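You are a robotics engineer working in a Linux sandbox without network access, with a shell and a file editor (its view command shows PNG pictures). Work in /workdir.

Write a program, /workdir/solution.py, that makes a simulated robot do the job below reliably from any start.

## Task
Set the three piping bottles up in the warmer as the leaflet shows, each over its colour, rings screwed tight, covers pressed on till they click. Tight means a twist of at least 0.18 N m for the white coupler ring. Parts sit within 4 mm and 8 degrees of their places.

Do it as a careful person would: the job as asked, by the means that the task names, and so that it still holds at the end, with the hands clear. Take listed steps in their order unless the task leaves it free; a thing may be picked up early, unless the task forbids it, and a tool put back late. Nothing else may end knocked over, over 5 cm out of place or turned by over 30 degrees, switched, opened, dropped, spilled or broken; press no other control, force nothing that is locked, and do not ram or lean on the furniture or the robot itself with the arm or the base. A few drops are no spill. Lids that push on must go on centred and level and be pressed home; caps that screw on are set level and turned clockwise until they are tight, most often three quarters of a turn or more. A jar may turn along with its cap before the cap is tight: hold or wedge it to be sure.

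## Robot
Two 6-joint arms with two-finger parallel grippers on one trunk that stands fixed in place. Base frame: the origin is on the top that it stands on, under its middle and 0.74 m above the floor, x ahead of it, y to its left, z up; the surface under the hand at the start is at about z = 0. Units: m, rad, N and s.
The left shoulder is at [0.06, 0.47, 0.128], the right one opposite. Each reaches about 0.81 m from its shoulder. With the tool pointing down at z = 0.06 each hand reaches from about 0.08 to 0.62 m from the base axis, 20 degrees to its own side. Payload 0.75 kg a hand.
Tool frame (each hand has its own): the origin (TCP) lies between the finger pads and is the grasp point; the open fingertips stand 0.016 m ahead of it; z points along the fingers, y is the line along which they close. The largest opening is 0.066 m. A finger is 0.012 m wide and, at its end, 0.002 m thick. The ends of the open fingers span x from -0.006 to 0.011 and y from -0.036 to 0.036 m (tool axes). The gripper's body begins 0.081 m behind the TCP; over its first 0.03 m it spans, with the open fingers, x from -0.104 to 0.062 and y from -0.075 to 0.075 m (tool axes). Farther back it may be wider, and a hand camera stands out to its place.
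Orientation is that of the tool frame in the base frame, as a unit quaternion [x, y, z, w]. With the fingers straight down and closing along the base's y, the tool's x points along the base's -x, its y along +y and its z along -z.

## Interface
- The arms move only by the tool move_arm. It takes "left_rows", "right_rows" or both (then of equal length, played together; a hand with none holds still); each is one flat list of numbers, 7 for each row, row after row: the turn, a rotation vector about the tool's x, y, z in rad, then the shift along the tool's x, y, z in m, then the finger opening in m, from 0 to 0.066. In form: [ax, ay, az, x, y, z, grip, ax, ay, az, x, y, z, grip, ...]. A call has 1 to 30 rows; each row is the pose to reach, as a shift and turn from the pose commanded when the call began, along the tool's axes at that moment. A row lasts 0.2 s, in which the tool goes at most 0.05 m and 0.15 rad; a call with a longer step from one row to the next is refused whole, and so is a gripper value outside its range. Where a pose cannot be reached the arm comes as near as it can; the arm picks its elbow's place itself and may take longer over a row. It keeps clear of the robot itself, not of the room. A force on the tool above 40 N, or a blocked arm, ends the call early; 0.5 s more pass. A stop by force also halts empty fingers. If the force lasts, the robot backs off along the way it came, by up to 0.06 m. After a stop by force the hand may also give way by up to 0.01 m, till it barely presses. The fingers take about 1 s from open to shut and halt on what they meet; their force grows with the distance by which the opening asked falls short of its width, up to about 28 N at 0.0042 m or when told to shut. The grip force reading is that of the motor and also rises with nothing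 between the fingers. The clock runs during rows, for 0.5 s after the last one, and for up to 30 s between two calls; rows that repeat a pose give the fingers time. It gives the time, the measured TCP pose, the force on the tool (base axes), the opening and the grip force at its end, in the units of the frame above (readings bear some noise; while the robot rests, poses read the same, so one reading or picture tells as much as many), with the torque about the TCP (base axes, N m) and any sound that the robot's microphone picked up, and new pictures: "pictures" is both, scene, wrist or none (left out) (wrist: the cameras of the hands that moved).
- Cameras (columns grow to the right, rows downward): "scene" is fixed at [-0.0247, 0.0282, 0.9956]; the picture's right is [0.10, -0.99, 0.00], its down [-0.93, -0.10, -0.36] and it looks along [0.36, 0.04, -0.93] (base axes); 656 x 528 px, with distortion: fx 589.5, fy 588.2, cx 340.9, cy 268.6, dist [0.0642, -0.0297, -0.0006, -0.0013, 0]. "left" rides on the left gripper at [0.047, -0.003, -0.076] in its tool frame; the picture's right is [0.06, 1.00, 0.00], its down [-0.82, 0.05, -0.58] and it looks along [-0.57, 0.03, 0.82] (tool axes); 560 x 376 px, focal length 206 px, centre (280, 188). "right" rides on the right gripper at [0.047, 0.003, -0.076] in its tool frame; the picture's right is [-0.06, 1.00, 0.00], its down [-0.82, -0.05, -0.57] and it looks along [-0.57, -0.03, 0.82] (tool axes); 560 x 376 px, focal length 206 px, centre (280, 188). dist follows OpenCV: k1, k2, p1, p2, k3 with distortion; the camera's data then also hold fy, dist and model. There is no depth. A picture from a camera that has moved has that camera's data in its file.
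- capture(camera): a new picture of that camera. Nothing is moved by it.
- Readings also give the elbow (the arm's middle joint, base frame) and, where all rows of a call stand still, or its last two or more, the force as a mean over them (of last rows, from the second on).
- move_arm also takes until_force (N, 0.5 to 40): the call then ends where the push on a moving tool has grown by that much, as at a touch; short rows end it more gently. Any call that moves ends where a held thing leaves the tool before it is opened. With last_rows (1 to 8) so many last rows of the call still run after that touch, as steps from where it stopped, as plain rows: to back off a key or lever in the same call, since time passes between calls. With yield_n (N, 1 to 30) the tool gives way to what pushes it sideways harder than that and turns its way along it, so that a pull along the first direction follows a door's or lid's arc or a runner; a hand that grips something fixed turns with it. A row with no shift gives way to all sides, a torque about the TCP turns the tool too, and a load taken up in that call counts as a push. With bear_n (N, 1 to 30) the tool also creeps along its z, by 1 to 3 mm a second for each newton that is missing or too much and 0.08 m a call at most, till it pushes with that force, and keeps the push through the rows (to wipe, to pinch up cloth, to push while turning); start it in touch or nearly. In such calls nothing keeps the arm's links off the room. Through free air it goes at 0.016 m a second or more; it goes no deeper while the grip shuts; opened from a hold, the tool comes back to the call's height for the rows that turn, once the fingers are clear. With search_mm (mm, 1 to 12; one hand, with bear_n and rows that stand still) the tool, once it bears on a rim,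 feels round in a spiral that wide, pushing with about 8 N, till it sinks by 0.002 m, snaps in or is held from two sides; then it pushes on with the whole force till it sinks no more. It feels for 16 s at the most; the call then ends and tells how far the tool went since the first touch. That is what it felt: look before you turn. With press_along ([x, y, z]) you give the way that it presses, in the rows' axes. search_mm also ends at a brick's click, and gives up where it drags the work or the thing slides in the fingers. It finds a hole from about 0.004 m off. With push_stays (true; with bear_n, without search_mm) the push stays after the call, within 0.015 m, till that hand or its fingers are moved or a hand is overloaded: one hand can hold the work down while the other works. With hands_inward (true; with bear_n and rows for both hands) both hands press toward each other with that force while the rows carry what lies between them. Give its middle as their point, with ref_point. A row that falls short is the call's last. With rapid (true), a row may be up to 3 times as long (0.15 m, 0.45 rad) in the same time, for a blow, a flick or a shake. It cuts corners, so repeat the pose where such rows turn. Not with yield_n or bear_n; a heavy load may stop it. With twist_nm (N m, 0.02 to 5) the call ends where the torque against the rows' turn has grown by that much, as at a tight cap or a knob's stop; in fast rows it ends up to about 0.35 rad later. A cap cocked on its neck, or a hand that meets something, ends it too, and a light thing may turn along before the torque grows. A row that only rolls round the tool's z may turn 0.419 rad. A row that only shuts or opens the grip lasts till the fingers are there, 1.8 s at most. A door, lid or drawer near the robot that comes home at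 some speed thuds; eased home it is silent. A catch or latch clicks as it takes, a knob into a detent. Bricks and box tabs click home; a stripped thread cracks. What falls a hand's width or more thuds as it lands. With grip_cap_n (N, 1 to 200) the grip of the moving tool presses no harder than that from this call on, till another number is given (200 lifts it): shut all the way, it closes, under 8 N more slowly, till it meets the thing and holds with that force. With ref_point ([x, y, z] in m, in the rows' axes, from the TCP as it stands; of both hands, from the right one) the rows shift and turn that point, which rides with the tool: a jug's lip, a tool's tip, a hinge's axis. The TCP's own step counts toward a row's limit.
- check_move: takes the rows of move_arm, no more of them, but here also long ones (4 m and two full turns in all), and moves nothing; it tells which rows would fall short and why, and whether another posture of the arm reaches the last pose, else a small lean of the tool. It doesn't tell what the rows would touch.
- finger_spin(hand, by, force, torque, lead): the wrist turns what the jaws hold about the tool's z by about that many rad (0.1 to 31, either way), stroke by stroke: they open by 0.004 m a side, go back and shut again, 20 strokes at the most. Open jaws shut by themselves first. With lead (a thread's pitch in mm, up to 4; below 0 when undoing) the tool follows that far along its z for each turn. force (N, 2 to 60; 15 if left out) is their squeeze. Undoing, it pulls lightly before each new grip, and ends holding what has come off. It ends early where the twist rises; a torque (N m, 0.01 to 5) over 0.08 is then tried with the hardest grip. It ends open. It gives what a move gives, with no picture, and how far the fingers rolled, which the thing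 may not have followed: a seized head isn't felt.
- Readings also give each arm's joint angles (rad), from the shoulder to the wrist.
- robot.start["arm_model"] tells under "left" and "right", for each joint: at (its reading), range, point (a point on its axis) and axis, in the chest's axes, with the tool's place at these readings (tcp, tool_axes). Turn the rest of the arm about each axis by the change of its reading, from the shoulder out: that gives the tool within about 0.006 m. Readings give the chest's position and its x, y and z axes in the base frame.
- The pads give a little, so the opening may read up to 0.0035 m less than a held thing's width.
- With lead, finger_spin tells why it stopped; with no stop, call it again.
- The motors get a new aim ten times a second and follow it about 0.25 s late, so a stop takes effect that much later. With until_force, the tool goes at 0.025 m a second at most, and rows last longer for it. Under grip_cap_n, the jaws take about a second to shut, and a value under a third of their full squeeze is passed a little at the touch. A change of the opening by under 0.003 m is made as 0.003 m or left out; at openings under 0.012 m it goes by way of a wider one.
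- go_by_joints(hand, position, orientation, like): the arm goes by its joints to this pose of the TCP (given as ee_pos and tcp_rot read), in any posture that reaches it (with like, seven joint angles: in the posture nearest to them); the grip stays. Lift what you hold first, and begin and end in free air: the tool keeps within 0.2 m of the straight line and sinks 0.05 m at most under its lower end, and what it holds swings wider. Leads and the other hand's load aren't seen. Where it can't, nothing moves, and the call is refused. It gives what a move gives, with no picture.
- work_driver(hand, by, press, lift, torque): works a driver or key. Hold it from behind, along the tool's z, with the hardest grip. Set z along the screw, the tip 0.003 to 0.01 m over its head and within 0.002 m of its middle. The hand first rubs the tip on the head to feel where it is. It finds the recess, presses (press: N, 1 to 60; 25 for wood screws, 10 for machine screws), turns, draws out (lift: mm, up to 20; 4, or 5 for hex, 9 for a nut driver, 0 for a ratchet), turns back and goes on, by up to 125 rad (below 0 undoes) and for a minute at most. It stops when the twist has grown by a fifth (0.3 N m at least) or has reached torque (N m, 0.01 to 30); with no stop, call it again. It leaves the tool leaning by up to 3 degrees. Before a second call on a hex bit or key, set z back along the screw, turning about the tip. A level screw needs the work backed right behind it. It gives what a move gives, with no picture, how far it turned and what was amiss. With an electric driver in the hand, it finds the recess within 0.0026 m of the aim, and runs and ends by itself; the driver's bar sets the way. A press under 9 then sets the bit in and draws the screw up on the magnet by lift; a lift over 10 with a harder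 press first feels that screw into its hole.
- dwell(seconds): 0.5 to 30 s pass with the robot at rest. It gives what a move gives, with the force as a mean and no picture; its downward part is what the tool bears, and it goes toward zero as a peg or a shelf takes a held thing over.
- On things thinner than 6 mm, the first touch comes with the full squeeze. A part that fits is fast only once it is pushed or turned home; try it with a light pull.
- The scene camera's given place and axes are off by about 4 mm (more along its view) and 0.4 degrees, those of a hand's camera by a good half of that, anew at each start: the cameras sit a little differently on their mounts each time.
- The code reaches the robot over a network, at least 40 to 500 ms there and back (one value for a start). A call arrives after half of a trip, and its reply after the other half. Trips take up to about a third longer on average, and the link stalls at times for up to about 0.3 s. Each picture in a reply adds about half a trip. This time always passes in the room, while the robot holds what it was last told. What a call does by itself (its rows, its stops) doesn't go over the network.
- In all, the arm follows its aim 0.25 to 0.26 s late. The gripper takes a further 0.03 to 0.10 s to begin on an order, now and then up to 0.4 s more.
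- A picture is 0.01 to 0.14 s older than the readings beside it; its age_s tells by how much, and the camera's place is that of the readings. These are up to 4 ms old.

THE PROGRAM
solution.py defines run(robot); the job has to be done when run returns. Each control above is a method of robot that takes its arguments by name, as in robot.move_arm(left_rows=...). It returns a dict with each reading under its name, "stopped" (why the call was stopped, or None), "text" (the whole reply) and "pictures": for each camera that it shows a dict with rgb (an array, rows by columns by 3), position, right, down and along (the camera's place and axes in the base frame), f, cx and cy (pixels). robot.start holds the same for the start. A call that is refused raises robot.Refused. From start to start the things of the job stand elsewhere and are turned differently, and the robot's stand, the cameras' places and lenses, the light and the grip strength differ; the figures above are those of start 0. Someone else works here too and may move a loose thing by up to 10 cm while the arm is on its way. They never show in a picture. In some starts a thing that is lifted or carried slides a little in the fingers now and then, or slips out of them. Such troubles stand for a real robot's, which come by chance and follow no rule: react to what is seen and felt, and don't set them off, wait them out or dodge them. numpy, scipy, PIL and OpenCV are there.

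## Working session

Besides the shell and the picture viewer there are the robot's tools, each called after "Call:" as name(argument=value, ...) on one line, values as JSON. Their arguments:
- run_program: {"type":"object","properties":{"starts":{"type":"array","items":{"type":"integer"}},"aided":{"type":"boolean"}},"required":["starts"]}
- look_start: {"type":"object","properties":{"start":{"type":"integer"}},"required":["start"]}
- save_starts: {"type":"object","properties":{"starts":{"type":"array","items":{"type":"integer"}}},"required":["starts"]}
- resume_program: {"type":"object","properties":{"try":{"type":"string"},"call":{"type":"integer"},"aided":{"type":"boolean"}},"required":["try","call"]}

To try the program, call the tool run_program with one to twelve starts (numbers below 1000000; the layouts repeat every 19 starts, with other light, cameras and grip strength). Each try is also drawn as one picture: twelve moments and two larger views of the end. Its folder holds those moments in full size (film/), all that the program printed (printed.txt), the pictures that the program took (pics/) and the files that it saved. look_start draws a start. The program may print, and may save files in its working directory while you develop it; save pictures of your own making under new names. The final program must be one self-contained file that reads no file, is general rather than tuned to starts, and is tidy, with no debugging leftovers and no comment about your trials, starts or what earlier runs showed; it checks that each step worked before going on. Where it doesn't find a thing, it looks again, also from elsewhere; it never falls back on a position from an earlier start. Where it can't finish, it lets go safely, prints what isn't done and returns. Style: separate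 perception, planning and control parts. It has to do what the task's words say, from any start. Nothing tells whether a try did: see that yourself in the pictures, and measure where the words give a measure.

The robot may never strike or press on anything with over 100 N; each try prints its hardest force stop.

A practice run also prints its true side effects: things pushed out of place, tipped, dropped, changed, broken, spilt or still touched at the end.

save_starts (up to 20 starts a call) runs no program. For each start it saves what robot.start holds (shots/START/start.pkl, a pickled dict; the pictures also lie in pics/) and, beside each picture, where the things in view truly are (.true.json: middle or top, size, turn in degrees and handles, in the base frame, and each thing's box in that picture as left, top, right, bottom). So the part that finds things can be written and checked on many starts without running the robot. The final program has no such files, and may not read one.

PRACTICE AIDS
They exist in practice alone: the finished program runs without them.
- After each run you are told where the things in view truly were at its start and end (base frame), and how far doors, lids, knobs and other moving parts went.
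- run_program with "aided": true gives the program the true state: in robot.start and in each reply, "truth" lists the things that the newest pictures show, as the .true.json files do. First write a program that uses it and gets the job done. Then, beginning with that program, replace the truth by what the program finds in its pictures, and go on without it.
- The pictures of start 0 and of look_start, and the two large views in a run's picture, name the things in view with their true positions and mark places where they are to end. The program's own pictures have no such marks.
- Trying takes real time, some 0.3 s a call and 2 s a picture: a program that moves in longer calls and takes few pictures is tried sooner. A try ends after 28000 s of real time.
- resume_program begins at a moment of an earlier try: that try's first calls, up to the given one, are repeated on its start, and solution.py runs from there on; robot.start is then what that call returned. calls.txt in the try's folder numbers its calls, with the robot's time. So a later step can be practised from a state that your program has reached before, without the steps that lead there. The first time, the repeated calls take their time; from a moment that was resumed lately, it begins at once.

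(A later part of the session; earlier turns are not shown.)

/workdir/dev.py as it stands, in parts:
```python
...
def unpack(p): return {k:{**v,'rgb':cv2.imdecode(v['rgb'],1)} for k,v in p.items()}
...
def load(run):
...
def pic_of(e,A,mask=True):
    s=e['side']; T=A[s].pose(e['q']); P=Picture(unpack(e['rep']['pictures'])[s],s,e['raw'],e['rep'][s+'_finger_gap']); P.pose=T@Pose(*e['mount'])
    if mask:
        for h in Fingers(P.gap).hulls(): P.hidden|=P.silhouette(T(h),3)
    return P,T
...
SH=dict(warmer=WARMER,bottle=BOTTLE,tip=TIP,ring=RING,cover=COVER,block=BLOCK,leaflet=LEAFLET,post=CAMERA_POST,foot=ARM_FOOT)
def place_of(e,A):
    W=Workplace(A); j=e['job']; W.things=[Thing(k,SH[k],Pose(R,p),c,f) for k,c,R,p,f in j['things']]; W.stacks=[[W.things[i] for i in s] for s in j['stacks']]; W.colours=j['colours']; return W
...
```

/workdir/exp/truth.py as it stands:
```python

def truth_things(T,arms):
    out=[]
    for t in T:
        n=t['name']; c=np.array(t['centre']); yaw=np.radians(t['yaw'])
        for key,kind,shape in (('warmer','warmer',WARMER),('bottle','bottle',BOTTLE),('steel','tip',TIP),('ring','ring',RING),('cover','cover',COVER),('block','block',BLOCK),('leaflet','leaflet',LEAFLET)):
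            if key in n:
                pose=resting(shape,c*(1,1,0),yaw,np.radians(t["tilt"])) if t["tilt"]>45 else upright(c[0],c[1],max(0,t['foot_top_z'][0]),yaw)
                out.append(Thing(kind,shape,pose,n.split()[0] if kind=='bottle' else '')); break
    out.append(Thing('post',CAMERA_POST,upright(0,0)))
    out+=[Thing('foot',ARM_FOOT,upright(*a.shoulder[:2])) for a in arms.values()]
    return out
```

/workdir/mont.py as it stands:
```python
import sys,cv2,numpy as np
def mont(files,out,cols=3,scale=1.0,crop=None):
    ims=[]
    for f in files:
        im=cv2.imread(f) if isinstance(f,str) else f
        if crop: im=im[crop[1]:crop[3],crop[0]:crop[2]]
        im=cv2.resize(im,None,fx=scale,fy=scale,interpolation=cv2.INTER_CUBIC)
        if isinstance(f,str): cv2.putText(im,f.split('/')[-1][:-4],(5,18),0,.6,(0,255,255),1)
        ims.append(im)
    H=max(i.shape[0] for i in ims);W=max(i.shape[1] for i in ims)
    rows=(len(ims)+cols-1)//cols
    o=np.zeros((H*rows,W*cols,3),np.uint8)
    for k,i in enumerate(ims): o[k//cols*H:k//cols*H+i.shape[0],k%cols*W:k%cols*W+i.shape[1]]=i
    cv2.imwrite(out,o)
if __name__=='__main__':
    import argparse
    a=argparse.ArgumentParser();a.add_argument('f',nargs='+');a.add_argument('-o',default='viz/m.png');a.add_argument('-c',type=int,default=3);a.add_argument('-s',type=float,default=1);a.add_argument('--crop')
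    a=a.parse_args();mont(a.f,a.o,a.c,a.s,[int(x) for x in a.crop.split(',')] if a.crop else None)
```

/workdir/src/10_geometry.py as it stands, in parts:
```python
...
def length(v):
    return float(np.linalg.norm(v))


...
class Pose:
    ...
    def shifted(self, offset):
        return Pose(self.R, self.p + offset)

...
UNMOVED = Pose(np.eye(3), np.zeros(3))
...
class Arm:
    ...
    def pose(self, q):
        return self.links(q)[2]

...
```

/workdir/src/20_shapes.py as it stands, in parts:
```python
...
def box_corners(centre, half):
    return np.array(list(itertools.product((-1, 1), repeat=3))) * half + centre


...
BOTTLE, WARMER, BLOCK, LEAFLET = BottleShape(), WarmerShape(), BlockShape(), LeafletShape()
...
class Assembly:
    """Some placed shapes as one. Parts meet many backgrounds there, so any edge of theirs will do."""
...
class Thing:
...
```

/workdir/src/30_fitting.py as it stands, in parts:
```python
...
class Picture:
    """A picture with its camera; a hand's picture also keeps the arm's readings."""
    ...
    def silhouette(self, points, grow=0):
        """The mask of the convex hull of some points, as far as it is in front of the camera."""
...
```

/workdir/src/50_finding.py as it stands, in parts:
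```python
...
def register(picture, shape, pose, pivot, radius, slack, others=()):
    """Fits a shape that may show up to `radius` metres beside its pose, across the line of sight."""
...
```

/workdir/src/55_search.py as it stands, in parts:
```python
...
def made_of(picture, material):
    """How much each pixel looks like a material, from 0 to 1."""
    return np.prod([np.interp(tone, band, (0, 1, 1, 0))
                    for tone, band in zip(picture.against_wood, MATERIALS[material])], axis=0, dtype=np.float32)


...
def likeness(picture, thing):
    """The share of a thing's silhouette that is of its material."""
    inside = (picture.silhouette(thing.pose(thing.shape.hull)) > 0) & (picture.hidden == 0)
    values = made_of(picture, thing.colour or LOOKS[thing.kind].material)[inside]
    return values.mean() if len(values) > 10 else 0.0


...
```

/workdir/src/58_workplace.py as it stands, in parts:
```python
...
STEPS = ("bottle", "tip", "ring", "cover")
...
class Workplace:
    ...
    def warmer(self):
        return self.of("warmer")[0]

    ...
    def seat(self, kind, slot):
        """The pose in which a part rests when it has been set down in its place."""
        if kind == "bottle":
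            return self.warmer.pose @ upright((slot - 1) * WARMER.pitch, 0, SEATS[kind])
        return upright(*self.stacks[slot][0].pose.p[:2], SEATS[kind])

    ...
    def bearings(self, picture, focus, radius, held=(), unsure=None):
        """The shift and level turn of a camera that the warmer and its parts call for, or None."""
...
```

```bash
cd /workdir && cat > t_b.py <<'E'
from dev import *
import collections
def trace_fit(*a): pass
D=collections.defaultdict(list); G=[]
for f in sorted(glob.glob('runs/02[01]*/log.pkl'))[int(sys.argv[1])::2]:
    run=f.split('/')[1]; L,A=load(run); E=[e for k,e in L.items() if isinstance(k,int)]
    W=place_of(E[-1],A); g=[]
    for s in L['scenes'][1::3]:
        P=Picture(unpack(s['scene'])['scene']); P.pose=Pose(P.pose.R,E[-1]['job']['scene'])
        g.append([made_of(P,'wood')[P.silhouette(W.warmer.pose.shifted(d)(box_corners(WARMER.centre,WARMER.half-(.006,.006,0))))>0].mean() for d in (0,W.warmer.pose.R[:,0]*.03,W.warmer.pose.R[:,1]*.02)])
    print(run[-2:],np.max(g,0)[0].round(3),np.median(g,0).round(2),end=' | ')
    for e in E:
        if e['tag'].startswith(('glide<rise<release','glide<rise<screw')) and e['rep']['pictures'] and e.get('fits') and e['fits'][0][0]=='assembly':
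            W=place_of(e,A); P,T=pic_of(e,A); P.pose=Pose(*e['job']['hands'][e['side']][4])@P.pose
            slot=min((k for k in range(3) if W.stacks[k]),key=lambda k:length((W.stacks[k][0].pose.p-T.p)[:2])); st=W.stacks[slot]
            ch=W.bearings(P,st[0].pose(Z*.092),.004)
            if ch is None or len(st)==4 or (len(st)==3 and 'screw' not in e['tag']): continue
            P.pose=ch@P.pose; kind=STEPS[len(st)]; part=Thing(kind,SH[kind],W.seat(kind,slot)); shape=Assembly([(part.shape,UNMOVED)],UNMOVED)
            others=[(t.shape,t.pose) for t in [W.warmer,*W.seated]]
            snug=register(P,shape,part.pose,part.centre,0.002,(0.001,0.001,0.0006,0.015,0.015,0.02),others)
            free=register(P,shape,part.pose,part.centre,0.008,(0.002,0.002,0.004,0.1,0.1,0.05),others)
            D[kind].append((snug.score,free.score,likeness(P,part)))
print()
for k in D: print(k,len(D[k]),np.percentile(D[k],[50,90,100],axis=0).T.ravel())
E
(python3 t_b.py 0 > /tmp/a0 & python3 t_b.py 1 >/tmp/a1; wait); cat /tmp/a0 /tmp/a1
```

```text
76 0.044 [0.02 0.11 0.15] |    fit assembly 0.78 n=521 [ 1.35 -1.08  0.31] [ 0.5   0.77 -0.04]
   fit assembly 0.86 n=436 [-1.6  -0.25 -0.08] [ 0.57 -0.51  0.03]
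   fit assembly 0.84 n=288 [-0.01 -0.3  -0.46] [ 0.64  0.02 -0.02]
   fit assembly 0.83 n=758 [ 0.4   0.39 -2.51] [0.17 0.21 0.18]
   fit assembly 0.75 n=840 [ 0.02  0.33 -2.04] [ 1.11 -0.28 -0.11]
   fit assembly 0.70 n=585 [-0.24 -1.35  0.95] [0.25 0.46 0.83]
   fit assembly 0.77 n=595 [-0.13 -0.03 -0.59] [0.49 0.25 0.43]
   fit assembly 0.72 n=943 [ 0.62 -0.4   0.23] [ 1.13  0.3  -0.02]
   fit assembly 0.79 n=702 [-1.35  0.75 -0.27] [1.08 0.15 0.93]
   fit assembly 0.74 n=791 [ 0.33 -1.21  1.92] [ 1.25 -0.31 -1.08]
   fit assembly 0.77 n=654 [ 0.06 -0.16 -2.03] [-0.06 -0.1   0.36]
   fit assembly 0.70 n=768 [-0.67 -2.07  0.04] [1.31 0.68 0.19]
   fit assembly 0.77 n=611 [-1.14  0.43 -2.02] [-0.45  0.44  0.31]
   fit assembly 0.70 n=288 [-0.25  0.16 -2.02] [ 0.62 -0.07  0.22]
   fit assembly 0.80 n=443 [-2.54 -0.95  2.61] [ 0.42 -0.18 -0.36]
78 0.04 [0.02 0.12 0.19] |    fit assembly 0.79 n=304 [ 0.26 -1.5   0.34] [1.56 0.32 0.16]
   fit assembly 0.82 n=556 [-0.14 -0.3   0.36] [0.68 0.26 0.01]
   fit assembly 0.81 n=769 [-0.44 -0.63  0.46] [ 0.51 -0.07  0.14]
   fit assembly 0.82 n=543 [-1.38  0.54 -1.58] [ 0.22 -0.34 -0.47]
   fit assembly 0.86 n=437 [-1.55  1.19  0.07] [ 0.94 -0.72 -0.08]
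   fit assembly 0.85 n=323 [-0.52  3.09 -0.84] [-0.    0.23 -0.56]
   fit assembly 0.81 n=483 [0.65 0.57 0.37] [ 0.51  0.18 -0.38]
   fit assembly 0.82 n=426 [ 0.64 -1.19  0.  ] [ 0.35 -0.07  0.46]
   fit assembly 0.67 n=639 [0.84 0.87 0.01] [-0.22  0.32 -0.07]
   fit assembly 0.79 n=357 [-1.75 -1.53 -1.72] [-0.23 -1.01  0.03]
   fit assembly 0.83 n=631 [-0.73 -0.19 -0.07] [ 0.35 -0.33  0.08]
   fit assembly 0.83 n=646 [-0.74 -1.61 -0.78] [ 0.02 -1.16  0.29]
   fit assembly 0.79 n=571 [ 0.62 -0.22 -0.84] [-0.01 -1.09 -0.1 ]
   fit assembly 0.72 n=636 [-0.98  0.88 -0.92] [0.58 0.23 0.33]
   fit assembly 0.74 n=265 [ 0.56 -0.02  1.29] [ 0.09 -0.89 -0.66]
81 0.048 [0.03 0.11 0.15] |    fit assembly 0.86 n=515 [ 1.22 -1.37  0.79] [0.36 0.77 0.01]
   fit assembly 0.81 n=288 [ 1.   -1.34 -0.5 ] [ 0.51  1.02 -0.11]
   fit assembly 0.77 n=500 [0.41 1.19 1.13] [-0.51 -0.03  0.02]
   fit assembly 0.75 n=497 [-0.61 -0.45 -0.3 ] [0.17 0.67 0.04]
   fit assembly 0.83 n=662 [-0.02  1.66  0.56] [0.09 0.74 0.06]
   fit assembly 0.80 n=737 [0.04 0.32 0.3 ] [0.19 0.76 0.21]
   fit assembly 0.76 n=499 [-1.31  1.    1.23] [-0.17 -0.49  0.12]
   fit assembly 0.79 n=382 [-0.1  -0.81 -0.37] [ 1.26 -0.85  0.26]
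   fit assembly 0.77 n=504 [-1.27 -0.13  0.44] [-0.66  0.26 -0.1 ]
   fit assembly 0.79 n=673 [-0.63 -0.11  1.67] [ 1.07 -0.5  -0.05]
   fit assembly 0.80 n=566 [ 2.36 -2.15  0.39] [-0.31 -0.08 -0.15]
   fit assembly 0.78 n=815 [-0.35  0.01  0.23] [ 0.79 -1.05  0.04]
   fit assembly 0.70 n=629 [-0.4   1.19  0.07] [ 0.52 -0.16  0.69]
   fit assembly 0.72 n=461 [1.11 0.6  0.69] [ 0.6   0.05 -0.44]
   fit assembly 0.76 n=296 [-0.15  0.3   0.77] [ 0.45  0.2  -0.6 ]
84 0.034 [0.02 0.12 0.19] |    fit assembly 0.84 n=522 [-0.83 -0.31  0.02] [ 0.31 -0.18  0.16]
   fit assembly 0.79 n=584 [ 0.52 -0.03  1.01] [0.01 0.45 0.27]
   fit assembly 0.83 n=587 [ 1.72 -0.23 -0.6 ] [0.07 0.58 0.03]
   fit assembly 0.87 n=469 [ 0.36  0.64 -0.82] [-0.01  0.01  0.17]
   fit assembly 0.81 n=567 [0.42 1.27 0.31] [-0.17  0.41  0.15]
   fit assembly 0.72 n=789 [-0.58  0.28 -1.62] [-0.57  0.4  -0.4 ]
   fit assembly 0.64 n=832 [ 0.54 -0.03 -0.27] [ 0.47 -0.1   0.42]
   fit assembly 0.81 n=617 [-0.5   0.13  0.55] [-0.29 -1.12  0.08]
   fit assembly 0.64 n=759 [-0.36  0.64 -0.82] [ 0.29 -0.57  0.03]
   fit assembly 0.68 n=719 [-0.55 -1.69 -0.51] [ 0.44 -0.27  0.34]
   fit assembly 0.81 n=518 [-0.44 -0.52 -1.5 ] [ 0.45  0.23 -0.28]
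   fit assembly 0.75 n=989 [-1.47 -1.23 -2.29] [ 0.6  -0.36  0.02]
   fit assembly 0.79 n=632 [-0.09  0.3   0.42] [ 0.09 -0.79  0.16]
   fit assembly 0.67 n=308 [-0.44  0.09 -2.77] [ 0.65 -0.07  0.02]
   fit assembly 0.86 n=705 [-0.67  0.58 -1.47] [-0.13 -0.3  -0.05]
80 0.031 [0.02 0.12 0.16] |    fit assembly 0.84 n=525 [ 0.63 -0.18  0.19] [-0.05  0.14  0.14]
   fit assembly 0.86 n=429 [ 0.77 -0.38 -0.02] [0.42 0.69 0.12]
   fit assembly 0.80 n=334 [ 1.16  0.5  -0.22] [0.01 0.86 0.09]
   fit assembly 0.87 n=539 [-1.43  0.91 -2.49] [-0.28 -0.73  0.46]
   fit assembly 0.87 n=507 [-1.1   1.96 -1.27] [-0.21 -0.26  1.33]
   fit assembly 0.89 n=410 [ 0.04  1.28 -1.27] [ 0.57  0.51 -0.02]
   fit assembly 0.89 n=445 [ 0.76  1.06 -1.37] [0.82 0.63 0.19]
   fit assembly 0.83 n=946 [-0.53 -0.59 -0.62] [-0.43 -0.33  0.33]
   fit assembly 0.85 n=355 [ 0.06  0.38 -0.97] [-0.51 -0.1   0.16]
   fit assembly 0.79 n=562 [-0.18 -1.31 -1.58] [ 0.37 -0.05 -0.01]
   fit assembly 0.84 n=674 [-0.01  0.57 -1.35] [-0.17 -1.32  0.21]
   fit assembly 0.81 n=663 [-0.65 -0.74 -0.68] [ 0.52 -1.19  0.63]
   fit assembly 0.75 n=417 [-0.44 -1.23 -0.07] [-0.38 -0.16  0.39]
   fit assembly 0.89 n=201 [-0.11  0.13 -0.34] [-0.02 -0.61  0.04]
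   fit assembly 0.70 n=479 [ 0.43  0.71 -1.21] [ 0.18 -0.67  0.05]
86 0.043 [0.02 0.11 0.22] |    fit assembly 0.86 n=504 [ 0.22 -0.15  0.68] [0.07 0.34 0.05]
   fit assembly 0.84 n=378 [0.14 0.12 0.1 ] [ 0.01  0.   -0.07]
   fit assembly 0.74 n=280 [ 0.17 -2.18  0.11] [0.53 0.27 0.08]
   fit assembly 0.81 n=716 [-0.81  0.49  0.2 ] [-0.03 -0.47  0.09]
   fit assembly 0.82 n=512 [-0.7   1.26 -0.79] [-0.42 -0.21  0.13]
   fit assembly 0.82 n=280 [ 0.87  0.85 -0.05] [-0.45 -1.08  0.18]
   fit assembly 0.68 n=663 [-0.04 -0.31  0.23] [-0.59  0.19  0.06]
   fit assembly 0.75 n=568 [-0.14 -0.02 -0.18] [ 0.52 -0.47  0.19]
   fit assembly 0.68 n=781 [0.16 0.51 2.11] [ 0.16  0.23 -0.39]
   fit assembly 0.77 n=326 [-0.92 -0.52 -1.72] [ 0.25 -0.27  0.06]
   fit assembly 0.69 n=834 [ 0.31 -0.1  -0.14] [-0.5   0.22  0.14]
   fit assembly 0.78 n=636 [-0.21 -0.01  0.03] [ 0.58 -0.78  0.32]
   fit assembly 0.89 n=120 [ 0.48 -0.64 -1.95] [ 0.7  -0.75  0.84]
   fit assembly 0.70 n=278 [-1.66 -0.98 -2.55] [ 0.79 -0.17 -1.89]
   fit assembly 0.70 n=567 [ 0.11  0.48 -0.53] [ 0.24 -0.23 -0.16]
88 0.03 [0.01 0.1  0.18] |    fit assembly 0.77 n=512 [ 1.01 -1.16 -0.84] [ 0.57  0.79 -0.11]
   fit assembly 0.77 n=681 [ 0.32 -0.36  0.71] [ 0.57 -0.09  0.11]
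   fit assembly 0.80 n=595 [ 1.32 -0.32  1.  ] [0.32 0.65 0.26]
   fit assembly 0.81 n=841 [-0.02  0.04 -0.44] [ 0.44 -0.09 -0.06]
   fit assembly 0.79 n=893 [0.13 0.22 0.02] [ 0.32 -0.41 -0.05]
   fit assembly 0.78 n=759 [-0.13  0.64  0.14] [0.17 0.22 0.28]
   fit assembly 0.80 n=926 [-0.18  0.25  0.41] [-0.11 -0.16 -0.12]
   fit assembly 0.80 n=690 [-1.49 -0.   -0.95] [ 0.26 -0.06  0.34]
   fit assembly 0.69 n=823 [-1.06  2.81  0.28] [ 0.38  0.39 -0.88]
   fit assembly 0.75 n=768 [-1.13 -0.69 -1.71] [ 0.43 -0.6   0.48]
   fit assembly 0.75 n=528 [ 0.26 -0.34  3.2 ] [ 1.39 -0.61 -0.49]
   fit assembly 0.73 n=778 [-0.55 -0.71  0.68] [ 0.79 -0.3   0.78]
   fit assembly 0.79 n=714 [ 0.34 -0.01 -0.57] [-0.06 -0.33 -0.03]
   fit assembly 0.81 n=703 [-0.25 -0.02 -0.58] [-0.07 -0.86 -0.  ]
   fit assembly 0.80 n=755 [-1.02  0.13 -1.12] [ 0.01 -0.71 -0.17]
90 0.046 [0.02 0.11 0.2 ] |    fit assembly 0.85 n=478 [-1.31 -0.34 -0.29] [ 0.35 -0.09 -0.07]
   fit assembly 0.87 n=661 [0.63 0.99 0.02] [-0.28  0.3   0.01]
   fit assembly 0.81 n=291 [1.25 0.42 0.57] [0.18 0.86 0.1 ]
   fit assembly 0.74 n=663 [ 0.53 -0.7  -0.58] [ 0.05  0.38 -0.22]
   fit assembly 0.86 n=316 [3.06 0.71 1.86] [ 0.19  0.74 -0.28]
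   fit assembly 0.79 n=330 [-0.66 -1.91  1.14] [ 1.33 -0.59 -0.76]
   fit assembly 0.73 n=803 [-0.28 -1.15 -1.12] [ 1.16  0.24 -1.21]
   fit assembly 0.74 n=869 [-1.   -0.86  0.5 ] [ 1.18  0.11 -0.7 ]
   fit assembly 0.82 n=694 [-0.35  0.46 -0.07] [-0.14  0.59 -0.09]
   fit assembly 0.77 n=633 [-0.26 -2.65 -0.37] [2.09 0.6  0.71]
   fit assembly 0.73 n=484 [-0.36  1.43 -0.59] [-1.37  0.43  0.01]
   fit assembly 0.71 n=763 [1.39 0.82 0.54] [ 1.27  0.84 -0.36]
   fit assembly 0.77 n=754 [ 0.32 -0.22 -0.73] [0.86 0.42 0.14]
   fit assembly 0.76 n=262 [ 0.54 -0.9   2.26] [ 1.11  0.17 -0.84]
   fit assembly 0.78 n=338 [ 1.68 -1.17  1.73] [1.51 0.83 0.  ]
92 0.052 [0.02 0.05 0.2 ] |    fit assembly 0.79 n=522 [-0.57 -0.64 -0.78] [ 0.46 -0.15  0.09]
   fit assembly 0.84 n=374 [0.45 1.02 0.26] [-0.7   0.13 -0.09]
   fit assembly 0.73 n=279 [ 2.09 -1.23  1.02] [0.1  0.31 0.35]
   fit assembly 0.80 n=499 [-0.19 -1.11  0.36] [0.69 0.44 0.29]
   fit assembly 0.71 n=754 [-0.54  0.86  0.43] [0.49 0.51 0.15]
   fit assembly 0.81 n=336 [ 0.4   2.92 -2.1 ] [-1.02 -0.15 -0.53]
   fit assembly 0.69 n=598 [0.26 0.13 1.53] [ 1.22  0.28 -0.03]
   fit assembly 0.79 n=649 [ 0.34 -0.55 -1.46] [0.28 0.74 0.24]
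   fit assembly 0.84 n=426 [-0.68  0.09 -0.37] [ 0.07  0.5  -0.32]
   fit assembly 0.78 n=498 [ 1.45 -1.39 -0.55] [-0.08 -0.04  0.27]
   fit assembly 0.78 n=339 [-0.16  1.22 -0.2 ] [-0.22  0.01 -0.03]
   fit assembly 0.76 n=326 [ 0.15 -0.59  0.42] [-0.59  0.29 -1.28]
   fit assembly 0.83 n=380 [-0.59  0.32 -1.36] [-0.05 -0.13 -0.04]
   fit assembly 0.79 n=716 [-0.83  0.06 -1.64] [ 0.52 -0.42  0.24]
   fit assembly 0.81 n=231 [ 0.18 -0.35 -2.33] [-1.13 -0.62 -0.29]
94 0.05 [0.03 0.13 0.17] |    fit assembly 0.86 n=400 [ 1.03 -1.04  1.29] [ 0.64  0.43 -0.13]
   fit assembly 0.84 n=653 [-0.15 -0.11 -0.19] [0.39 0.39 0.2 ]
   fit assembly 0.81 n=298 [ 0.42  0.01 -0.05] [ 0.38  0.78 -0.1 ]
   fit assembly 0.82 n=557 [-1.36 -0.75 -0.53] [ 0.16  0.73 -0.31]
   fit assembly 0.85 n=545 [-0.09  0.48  0.17] [ 0.3  -0.62 -0.04]
   fit assembly 0.74 n=280 [0.82 0.58 1.13] [0.02 0.67 1.28]
   fit assembly 0.81 n=724 [ 0.61 -0.54  1.23] [-0.05  0.28 -0.39]
   fit assembly 0.81 n=830 [-0.34 -0.6   2.57] [ 0.31 -0.34 -0.05]
   fit assembly 0.82 n=549 [-0.51  1.3  -0.04] [-0.38 -0.2  -0.11]
   fit assembly 0.85 n=443 [ 0.89  1.36 -0.53] [-0.29 -0.33  0.98]
   fit assembly 0.81 n=588 [ 0.34 -0.55  0.15] [-0.17 -0.15 -0.03]
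   fit assembly 0.81 n=661 [-1.11 -0.47 -0.32] [ 0.4  -0.9   0.35]
   fit assembly 0.82 n=657 [ 0.11 -0.79 -1.01] [ 0.03 -0.71  0.13]
   fit assembly 0.82 n=100 [ 1.07 -0.27 -0.96] [ 0.62 -0.3   0.42]
   fit assembly 0.78 n=278 [-1.38  0.6   2.15] [-0.37 -1.51  0.12]

tip 30 [0.47 0.55 0.56 0.66 0.73 0.77 0.56 0.64 0.86]
ring 30 [0.42 0.47 0.55 0.49 0.61 0.74 0.23 0.32 0.44]
cover 30 [0.36 0.42 0.43 0.49 0.56 0.6  0.15 0.25 0.31]
77 0.035 [0.01 0.12 0.19] |    fit assembly 0.79 n=519 [0.37 0.4  0.12] [-0.15  0.44  0.03]
   fit assembly 0.71 n=617 [1.02 0.31 0.4 ] [-0.09  0.65 -0.21]
   fit assembly 0.81 n=584 [0.78 0.48 1.04] [-0.35  0.14 -0.03]
   fit assembly 0.77 n=848 [0.06 1.01 0.41] [-0.07  0.21  0.19]
   fit assembly 0.71 n=831 [-0.27 -0.05  0.39] [ 0.07 -0.01 -0.06]
   fit assembly 0.83 n=526 [-1.15 -2.   -1.61] [-0.06 -0.76  0.14]
   fit assembly 0.80 n=631 [ 0.04  0.92 -0.05] [-0.83  0.31 -0.08]
   fit assembly 0.72 n=760 [1.4  0.26 0.25] [-0.89  0.27  0.12]
   fit assembly 0.80 n=585 [-1.34  0.62  0.24] [-0.4  -0.52  0.04]
   fit assembly 0.79 n=377 [-1.39 -0.7   0.44] [-0.23 -1.89 -0.17]
   fit assembly 0.62 n=858 [ 0.16  0.85 -0.1 ] [-0.23  0.14 -0.08]
   fit assembly 0.70 n=676 [ 1.9  -0.06  1.23] [ 0.17 -0.53  0.41]
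   fit assembly 0.84 n=669 [-1.76 -0.69  0.33] [ 0.72 -1.09  0.12]
   fit assembly 0.72 n=366 [ 0.22  0.27 -4.25] [ 0.63  0.17 -0.23]
   fit assembly 0.72 n=761 [1.77 1.11 1.32] [-0.84 -0.33  0.23]
79 0.026 [0.02 0.13 0.18] |    fit assembly 0.79 n=310 [ 1.27 -1.23  0.21] [ 0.29  1.02 -0.09]
   fit assembly 0.80 n=524 [0.08 1.   0.61] [-0.4   0.31 -1.  ]
   fit assembly 0.75 n=714 [ 0.14 -0.88 -0.3 ] [0.28 0.23 0.29]
   fit assembly 0.74 n=481 [-0.05  0.4  -1.08] [-0.66  1.04  0.09]
   fit assembly 0.75 n=410 [-0.7  -0.76  1.57] [-0.13  0.41 -0.82]
   fit assembly 0.61 n=734 [-0.86 -0.78 -1.27] [-1.13  0.9   0.62]
   fit assembly 0.81 n=511 [-0.16 -1.1  -0.93] [-0.26  0.48 -1.  ]
   fit assembly 0.65 n=682 [-1.27 -1.68 -0.2 ] [-0.2  -0.74 -0.04]
   fit assembly 0.72 n=499 [-0.33  3.21 -0.5 ] [-1.07  0.41 -1.11]
   fit assembly 0.81 n=447 [ 0.39 -1.48  0.45] [-0.03  0.17 -0.2 ]
   fit assembly 0.74 n=893 [-0.87  0.21 -0.38] [-0.5  -0.25  0.36]
   fit assembly 0.82 n=669 [-1.26 -1.38 -1.22] [ 0.21 -0.27 -0.13]
   fit assembly 0.78 n=470 [-0.08 -0.19 -2.6 ] [ 0.46 -0.87  0.38]
   fit assembly 0.80 n=558 [ 0.56  0.31 -2.2 ] [ 0.04 -0.14  0.27]
   fit assembly 0.81 n=276 [0.34 1.98 1.94] [-0.46 -0.34  0.49]
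82 0.007 [0.01 0.11 0.05] |    fit assembly 0.78 n=306 [ 0.95 -1.33 -0.36] [ 0.91  0.68 -0.1 ]
   fit assembly 0.81 n=548 [-0.   -1.17 -0.33] [0.95 0.27 0.18]
   fit assembly 0.82 n=737 [-0.02 -0.04 -0.98] [ 0.83  0.11 -0.14]
   fit assembly 0.80 n=530 [-0.02  0.13  0.61] [ 1.52 -0.16 -0.13]
   fit assembly 0.84 n=354 [-2.   -0.07 -0.64] [ 0.95 -1.8   0.5 ]
   fit assembly 0.66 n=745 [-0.4  -1.   -1.42] [0.1  0.27 0.38]
   fit assembly 0.77 n=619 [-1.74 -1.17 -1.83] [ 0.87 -0.35  0.62]
   fit assembly 0.67 n=682 [-0.31 -2.29 -2.01] [ 1.73 -0.82 -0.01]
   fit assembly 0.86 n=341 [ 0.72  0.18 -0.5 ] [ 0.8  -0.36 -0.16]
   fit assembly 0.77 n=428 [-0.23 -1.47  0.56] [ 1.62 -1.38  0.06]
   fit assembly 0.65 n=812 [1.59 0.96 0.68] [-0.15  0.36 -0.15]
   fit assembly 0.81 n=443 [-1.12 -0.64  0.5 ] [ 1.47  0.   -0.47]
   fit assembly 0.73 n=176 [-0.04  1.2  -0.42] [0.1  0.02 0.25]
   fit assembly 0.81 n=487 [ 0.24  1.37 -0.1 ] [ 0.16 -0.32  0.68]
   fit assembly 0.55 n=589 [ 0.01 -1.52 -1.93] [ 0.06 -1.    0.52]
85 0.056 [0.03 0.1  0.15] |    fit assembly 0.86 n=519 [-0.06 -0.19 -0.19] [ 0.47  0.11 -0.08]
   fit assembly 0.85 n=625 [-0.21 -1.48  1.25] [ 0.19  0.06 -0.15]
   fit assembly 0.84 n=589 [ 0.71 -0.6   0.59] [0.35 0.67 0.2 ]
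   fit assembly 0.84 n=646 [-0.41 -0.07 -0.86] [ 1.09  0.35 -0.08]
   fit assembly 0.82 n=871 [ 0.34 -0.26  0.1 ] [ 0.11  0.26 -0.01]
   fit assembly 0.77 n=646 [ 0.52 -0.23 -2.46] [0.52 0.46 0.17]
   fit assembly 0.83 n=573 [-0.84 -0.47 -0.99] [ 0.84 -0.37 -0.44]
   fit assembly 0.84 n=567 [ 0.45 -1.33  0.29] [ 0.59  0.32 -0.38]
   fit assembly 0.78 n=694 [-0.5   0.85 -0.93] [0.07 0.16 0.15]
   fit assembly 0.77 n=767 [-0.68 -0.52 -0.76] [ 0.37  0.68 -0.65]
   fit assembly 0.77 n=677 [ 0.48 -1.76  1.17] [ 0.85  0.5  -0.15]
   fit assembly 0.78 n=804 [-1.29 -1.6   2.84] [0.89 0.97 0.14]
   fit assembly 0.78 n=323 [ 0.7  -2.13 -1.64] [ 1.36  0.61 -1.01]
   fit assembly 0.74 n=506 [-0.55  0.65 -1.45] [0.46 0.27 0.21]
   fit assembly 0.92 n=188 [ 0.47  0.06 -2.56] [1.24 0.24 0.27]
83 0.033 [0.02 0.13 0.2 ] |    fit assembly 0.81 n=504 [ 0.45 -0.55 -0.61] [0.38 0.12 0.23]
   fit assembly 0.77 n=332 [ 1.61 -0.06  0.92] [0.11 0.9  0.01]
   fit assembly 0.78 n=764 [-0.75 -0.05  0.17] [ 0.11 -0.04 -0.  ]
   fit assembly 0.75 n=275 [-1.14  1.18  0.19] [-0.18 -0.43 -0.52]
   fit assembly 0.65 n=703 [-0.98  1.29 -0.35] [-0.21  0.27 -0.1 ]
   fit assembly 0.66 n=668 [0.23 0.46 0.13] [-0.32  0.2   0.03]
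   fit assembly 0.75 n=607 [-0.85  0.85  1.45] [-1.7  -1.74  0.77]
   fit assembly 0.67 n=926 [ 0.44 -0.35 -0.5 ] [-1.34  0.73  0.26]
   fit assembly 0.68 n=880 [-0.68 -0.88  0.38] [-0.72 -0.76  0.81]
   fit assembly 0.68 n=713 [ 0.41 -0.29 -0.91] [-1.22 -0.12  0.4 ]
   fit assembly 0.69 n=846 [-0.   -0.88 -0.72] [-1.12 -0.4   0.12]
   fit assembly 0.72 n=886 [-0.98 -1.09 -1.97] [-0.66 -0.87  0.17]
   fit assembly 0.70 n=257 [ 0.17  0.47 -2.03] [ 0.39 -0.39 -0.2 ]
   fit assembly 0.82 n=290 [ 0.66  0.06 -1.94] [-0.99 -0.53 -0.44]
   fit assembly 0.77 n=707 [0.45 0.3  1.6 ] [-0.98 -0.04  0.11]
87 0.04 [0.02 0.11 0.13] |    fit assembly 0.84 n=515 [-0.37  0.02  0.91] [ 0.55 -0.41 -0.01]
   fit assembly 0.82 n=314 [-0.53 -1.25  0.61] [ 0.82 -0.51 -0.04]
   fit assembly 0.83 n=590 [-0.68  0.6  -0.85] [ 0.38 -0.54 -0.04]
   fit assembly 0.87 n=452 [-0.03 -3.   -1.95] [0.78 0.57 0.43]
   fit assembly 0.88 n=337 [-0.93 -0.7   1.39] [ 1.14  0.03 -0.05]
   fit assembly 0.80 n=467 [-1.42 -2.68 -1.76] [ 0.27 -0.24  0.17]
   fit assembly 0.71 n=567 [1.59 0.89 0.93] [-0.38  1.35  0.24]
   fit assembly 0.71 n=386 [-1.96 -1.33 -0.87] [ 0.65 -1.96 -0.06]
   fit assembly 0.80 n=422 [0.5  0.29 0.08] [ 0.76  0.59 -0.01]
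   fit assembly 0.65 n=815 [ 0.91 -1.01  1.16] [ 0.53 -1.85 -0.25]
   fit assembly 0.76 n=555 [ 0.7  -1.66  0.17] [ 0.76 -0.4   1.02]
   fit assembly 0.73 n=650 [-0.69  0.85  1.01] [ 0.58 -2.85  0.17]
   fit assembly 0.76 n=271 [ 0.42 -0.49 -1.33] [0.18 0.32 0.15]
   fit assembly 0.83 n=257 [-0.69 -0.45  1.82] [ 0.32 -0.57 -0.48]
   fit assembly 0.72 n=671 [ 1.06  0.07 -1.37] [-0.63 -0.71 -0.03]
89 0.048 [0.01 0.1  0.15] |    fit assembly 0.86 n=401 [-0.27 -1.02 -0.05] [ 0.28  0.12 -0.1 ]
   fit assembly 0.82 n=281 [ 0.61 -2.3  -0.41] [ 0.9   0.47 -0.32]
   fit assembly 0.87 n=782 [-0.82 -0.43 -0.56] [0.24 0.02 0.11]
   fit assembly 0.83 n=360 [-0.78 -0.7   0.15] [0.47 1.82 0.3 ]
   fit assembly 0.78 n=563 [ 0.79  0.18 -1.99] [-0.67  0.37 -0.11]
91 0.042 [0.03 0.1  0.22] |    fit assembly 0.81 n=522 [ 0.28 -0.85 -0.44] [0.37 0.27 0.25]
   fit assembly 0.83 n=371 [ 0.87 -0.55  0.55] [0.23 0.31 0.17]
   fit assembly 0.78 n=277 [ 1.23 -0.58  0.32] [0.34 0.86 0.61]
   fit assembly 0.88 n=383 [-0.82  1.15 -0.14] [1.13 0.25 0.16]
   fit assembly 0.68 n=714 [ 1.21 -1.5   0.2 ] [0.64 1.1  0.13]
   fit assembly 0.75 n=486 [-0.25 -0.89 -1.02] [ 1.32  0.1  -1.14]
   fit assembly 0.66 n=824 [ 0.94  0.54 -1.93] [ 1.33 -0.27 -0.39]
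   fit assembly 0.79 n=421 [ 0.1  -1.96  0.3 ] [ 1.39 -0.4   0.01]
   fit assembly 0.70 n=541 [-3.25 -2.49  1.76] [ 0.59 -0.61 -0.42]
   fit assembly 0.79 n=579 [ 0.26 -0.91  0.71] [ 1.08 -1.26  0.64]
   fit assembly 0.75 n=333 [ 3.39  0.47 -0.6 ] [-0.8   1.13 -0.49]
   fit assembly 0.77 n=348 [ 0.05 -0.57  0.18] [-0.32 -0.83 -0.01]
   fit assembly 0.77 n=349 [-0.15  0.39 -2.69] [0.77 0.46 0.4 ]
   fit assembly 0.68 n=800 [-0.57 -1.52 -0.49] [ 1.18 -0.59  0.83]
   fit assembly 0.85 n=263 [1.36 2.66 0.92] [-0.2   0.    0.19]
93 0.035 [0.02 0.12 0.18] |    fit assembly 0.84 n=506 [ 0.48 -1.5   1.35] [0.94 0.14 0.2 ]
   fit assembly 0.84 n=431 [ 0.22 -0.61 -0.07] [ 0.02  0.32 -0.03]
   fit assembly 0.86 n=406 [-0.27 -0.17  0.56] [ 0.15  0.21 -0.13]
   fit assembly 0.88 n=522 [-0.98 -0.52 -1.52] [ 0.32 -0.19  0.13]
   fit assembly 0.85 n=486 [-1.23  0.02 -0.89] [ 0.42 -0.05  0.45]
   fit assembly 0.83 n=373 [-0.39  0.32 -0.96] [2.23 0.22 0.03]
   fit assembly 0.79 n=336 [ 1.82 -1.18  0.11] [0.83 1.15 0.49]
   fit assembly 0.76 n=497 [-1.68 -3.   -1.57] [-0.04 -0.64 -0.67]
   fit assembly 0.71 n=668 [-0.13 -0.09  0.08] [ 0.66 -0.03 -0.03]
   fit assembly 0.82 n=443 [-0.31 -1.12 -0.65] [ 1.08 -0.44  0.15]
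   fit assembly 0.68 n=850 [-0.05  0.19 -0.17] [ 0.89  0.02 -0.21]
   fit assembly 0.80 n=590 [-1.42 -2.45  0.59] [ 1.16 -1.16 -0.24]
   fit assembly 0.70 n=353 [ 1.33 -0.2  -2.59] [ 0.58 -1.1   0.12]
   fit assembly 0.85 n=239 [ 0.65 -0.32 -1.79] [ 0.1  -0.98  0.52]
   fit assembly 0.92 n=241 [-1.54 -0.28  3.49] [0.67 0.17 0.19]

tip 27 [0.46 0.53 0.64 0.66 0.71 0.72 0.57 0.65 0.82]
ring 26 [0.4  0.45 0.5  0.44 0.57 0.66 0.23 0.28 0.33]
cover 24 [0.34 0.41 0.43 0.54 0.6  0.63 0.13 0.23 0.27]
```

```bash
cd /workdir && ls && wc -l src/*.py
```

```text
__pycache__
cal.pkl
dev.py
dig.py
ed.py
exp
ff.pkl
gl.pkl
mk.sh
mont.py
moved.py
old
pics
plot.py
runs
sag.pkl
shots
solution.py
src
start0
t_1.py
t_2.py
t_3.py
t_a.py
t_b.py
t_cal.py
t_cov.py
t_d0.py
t_d1.py
t_d2.py
t_f.py
t_ff.py
t_ff2.py
t_ff3.py
t_g.py
t_l.py
t_m.py
t_p.py
t_plan.py
t_r.py
t_s.py
t_s2.py
t_s3.py
t_sag.py
t_sag2.py
t_tau.py
t_v.py
t_w.py
t_x.py
viz
wviews.pkl
   166 src/10_geometry.py
   329 src/20_shapes.py
   224 src/30_fitting.py
   137 src/40_calibration.py
    53 src/50_finding.py
   198 src/55_search.py
   117 src/58_workplace.py
   359 src/60_planning.py
   152 src/70_control.py
   356 src/80_skills.py
   169 src/90_job.py
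  2260 total
```

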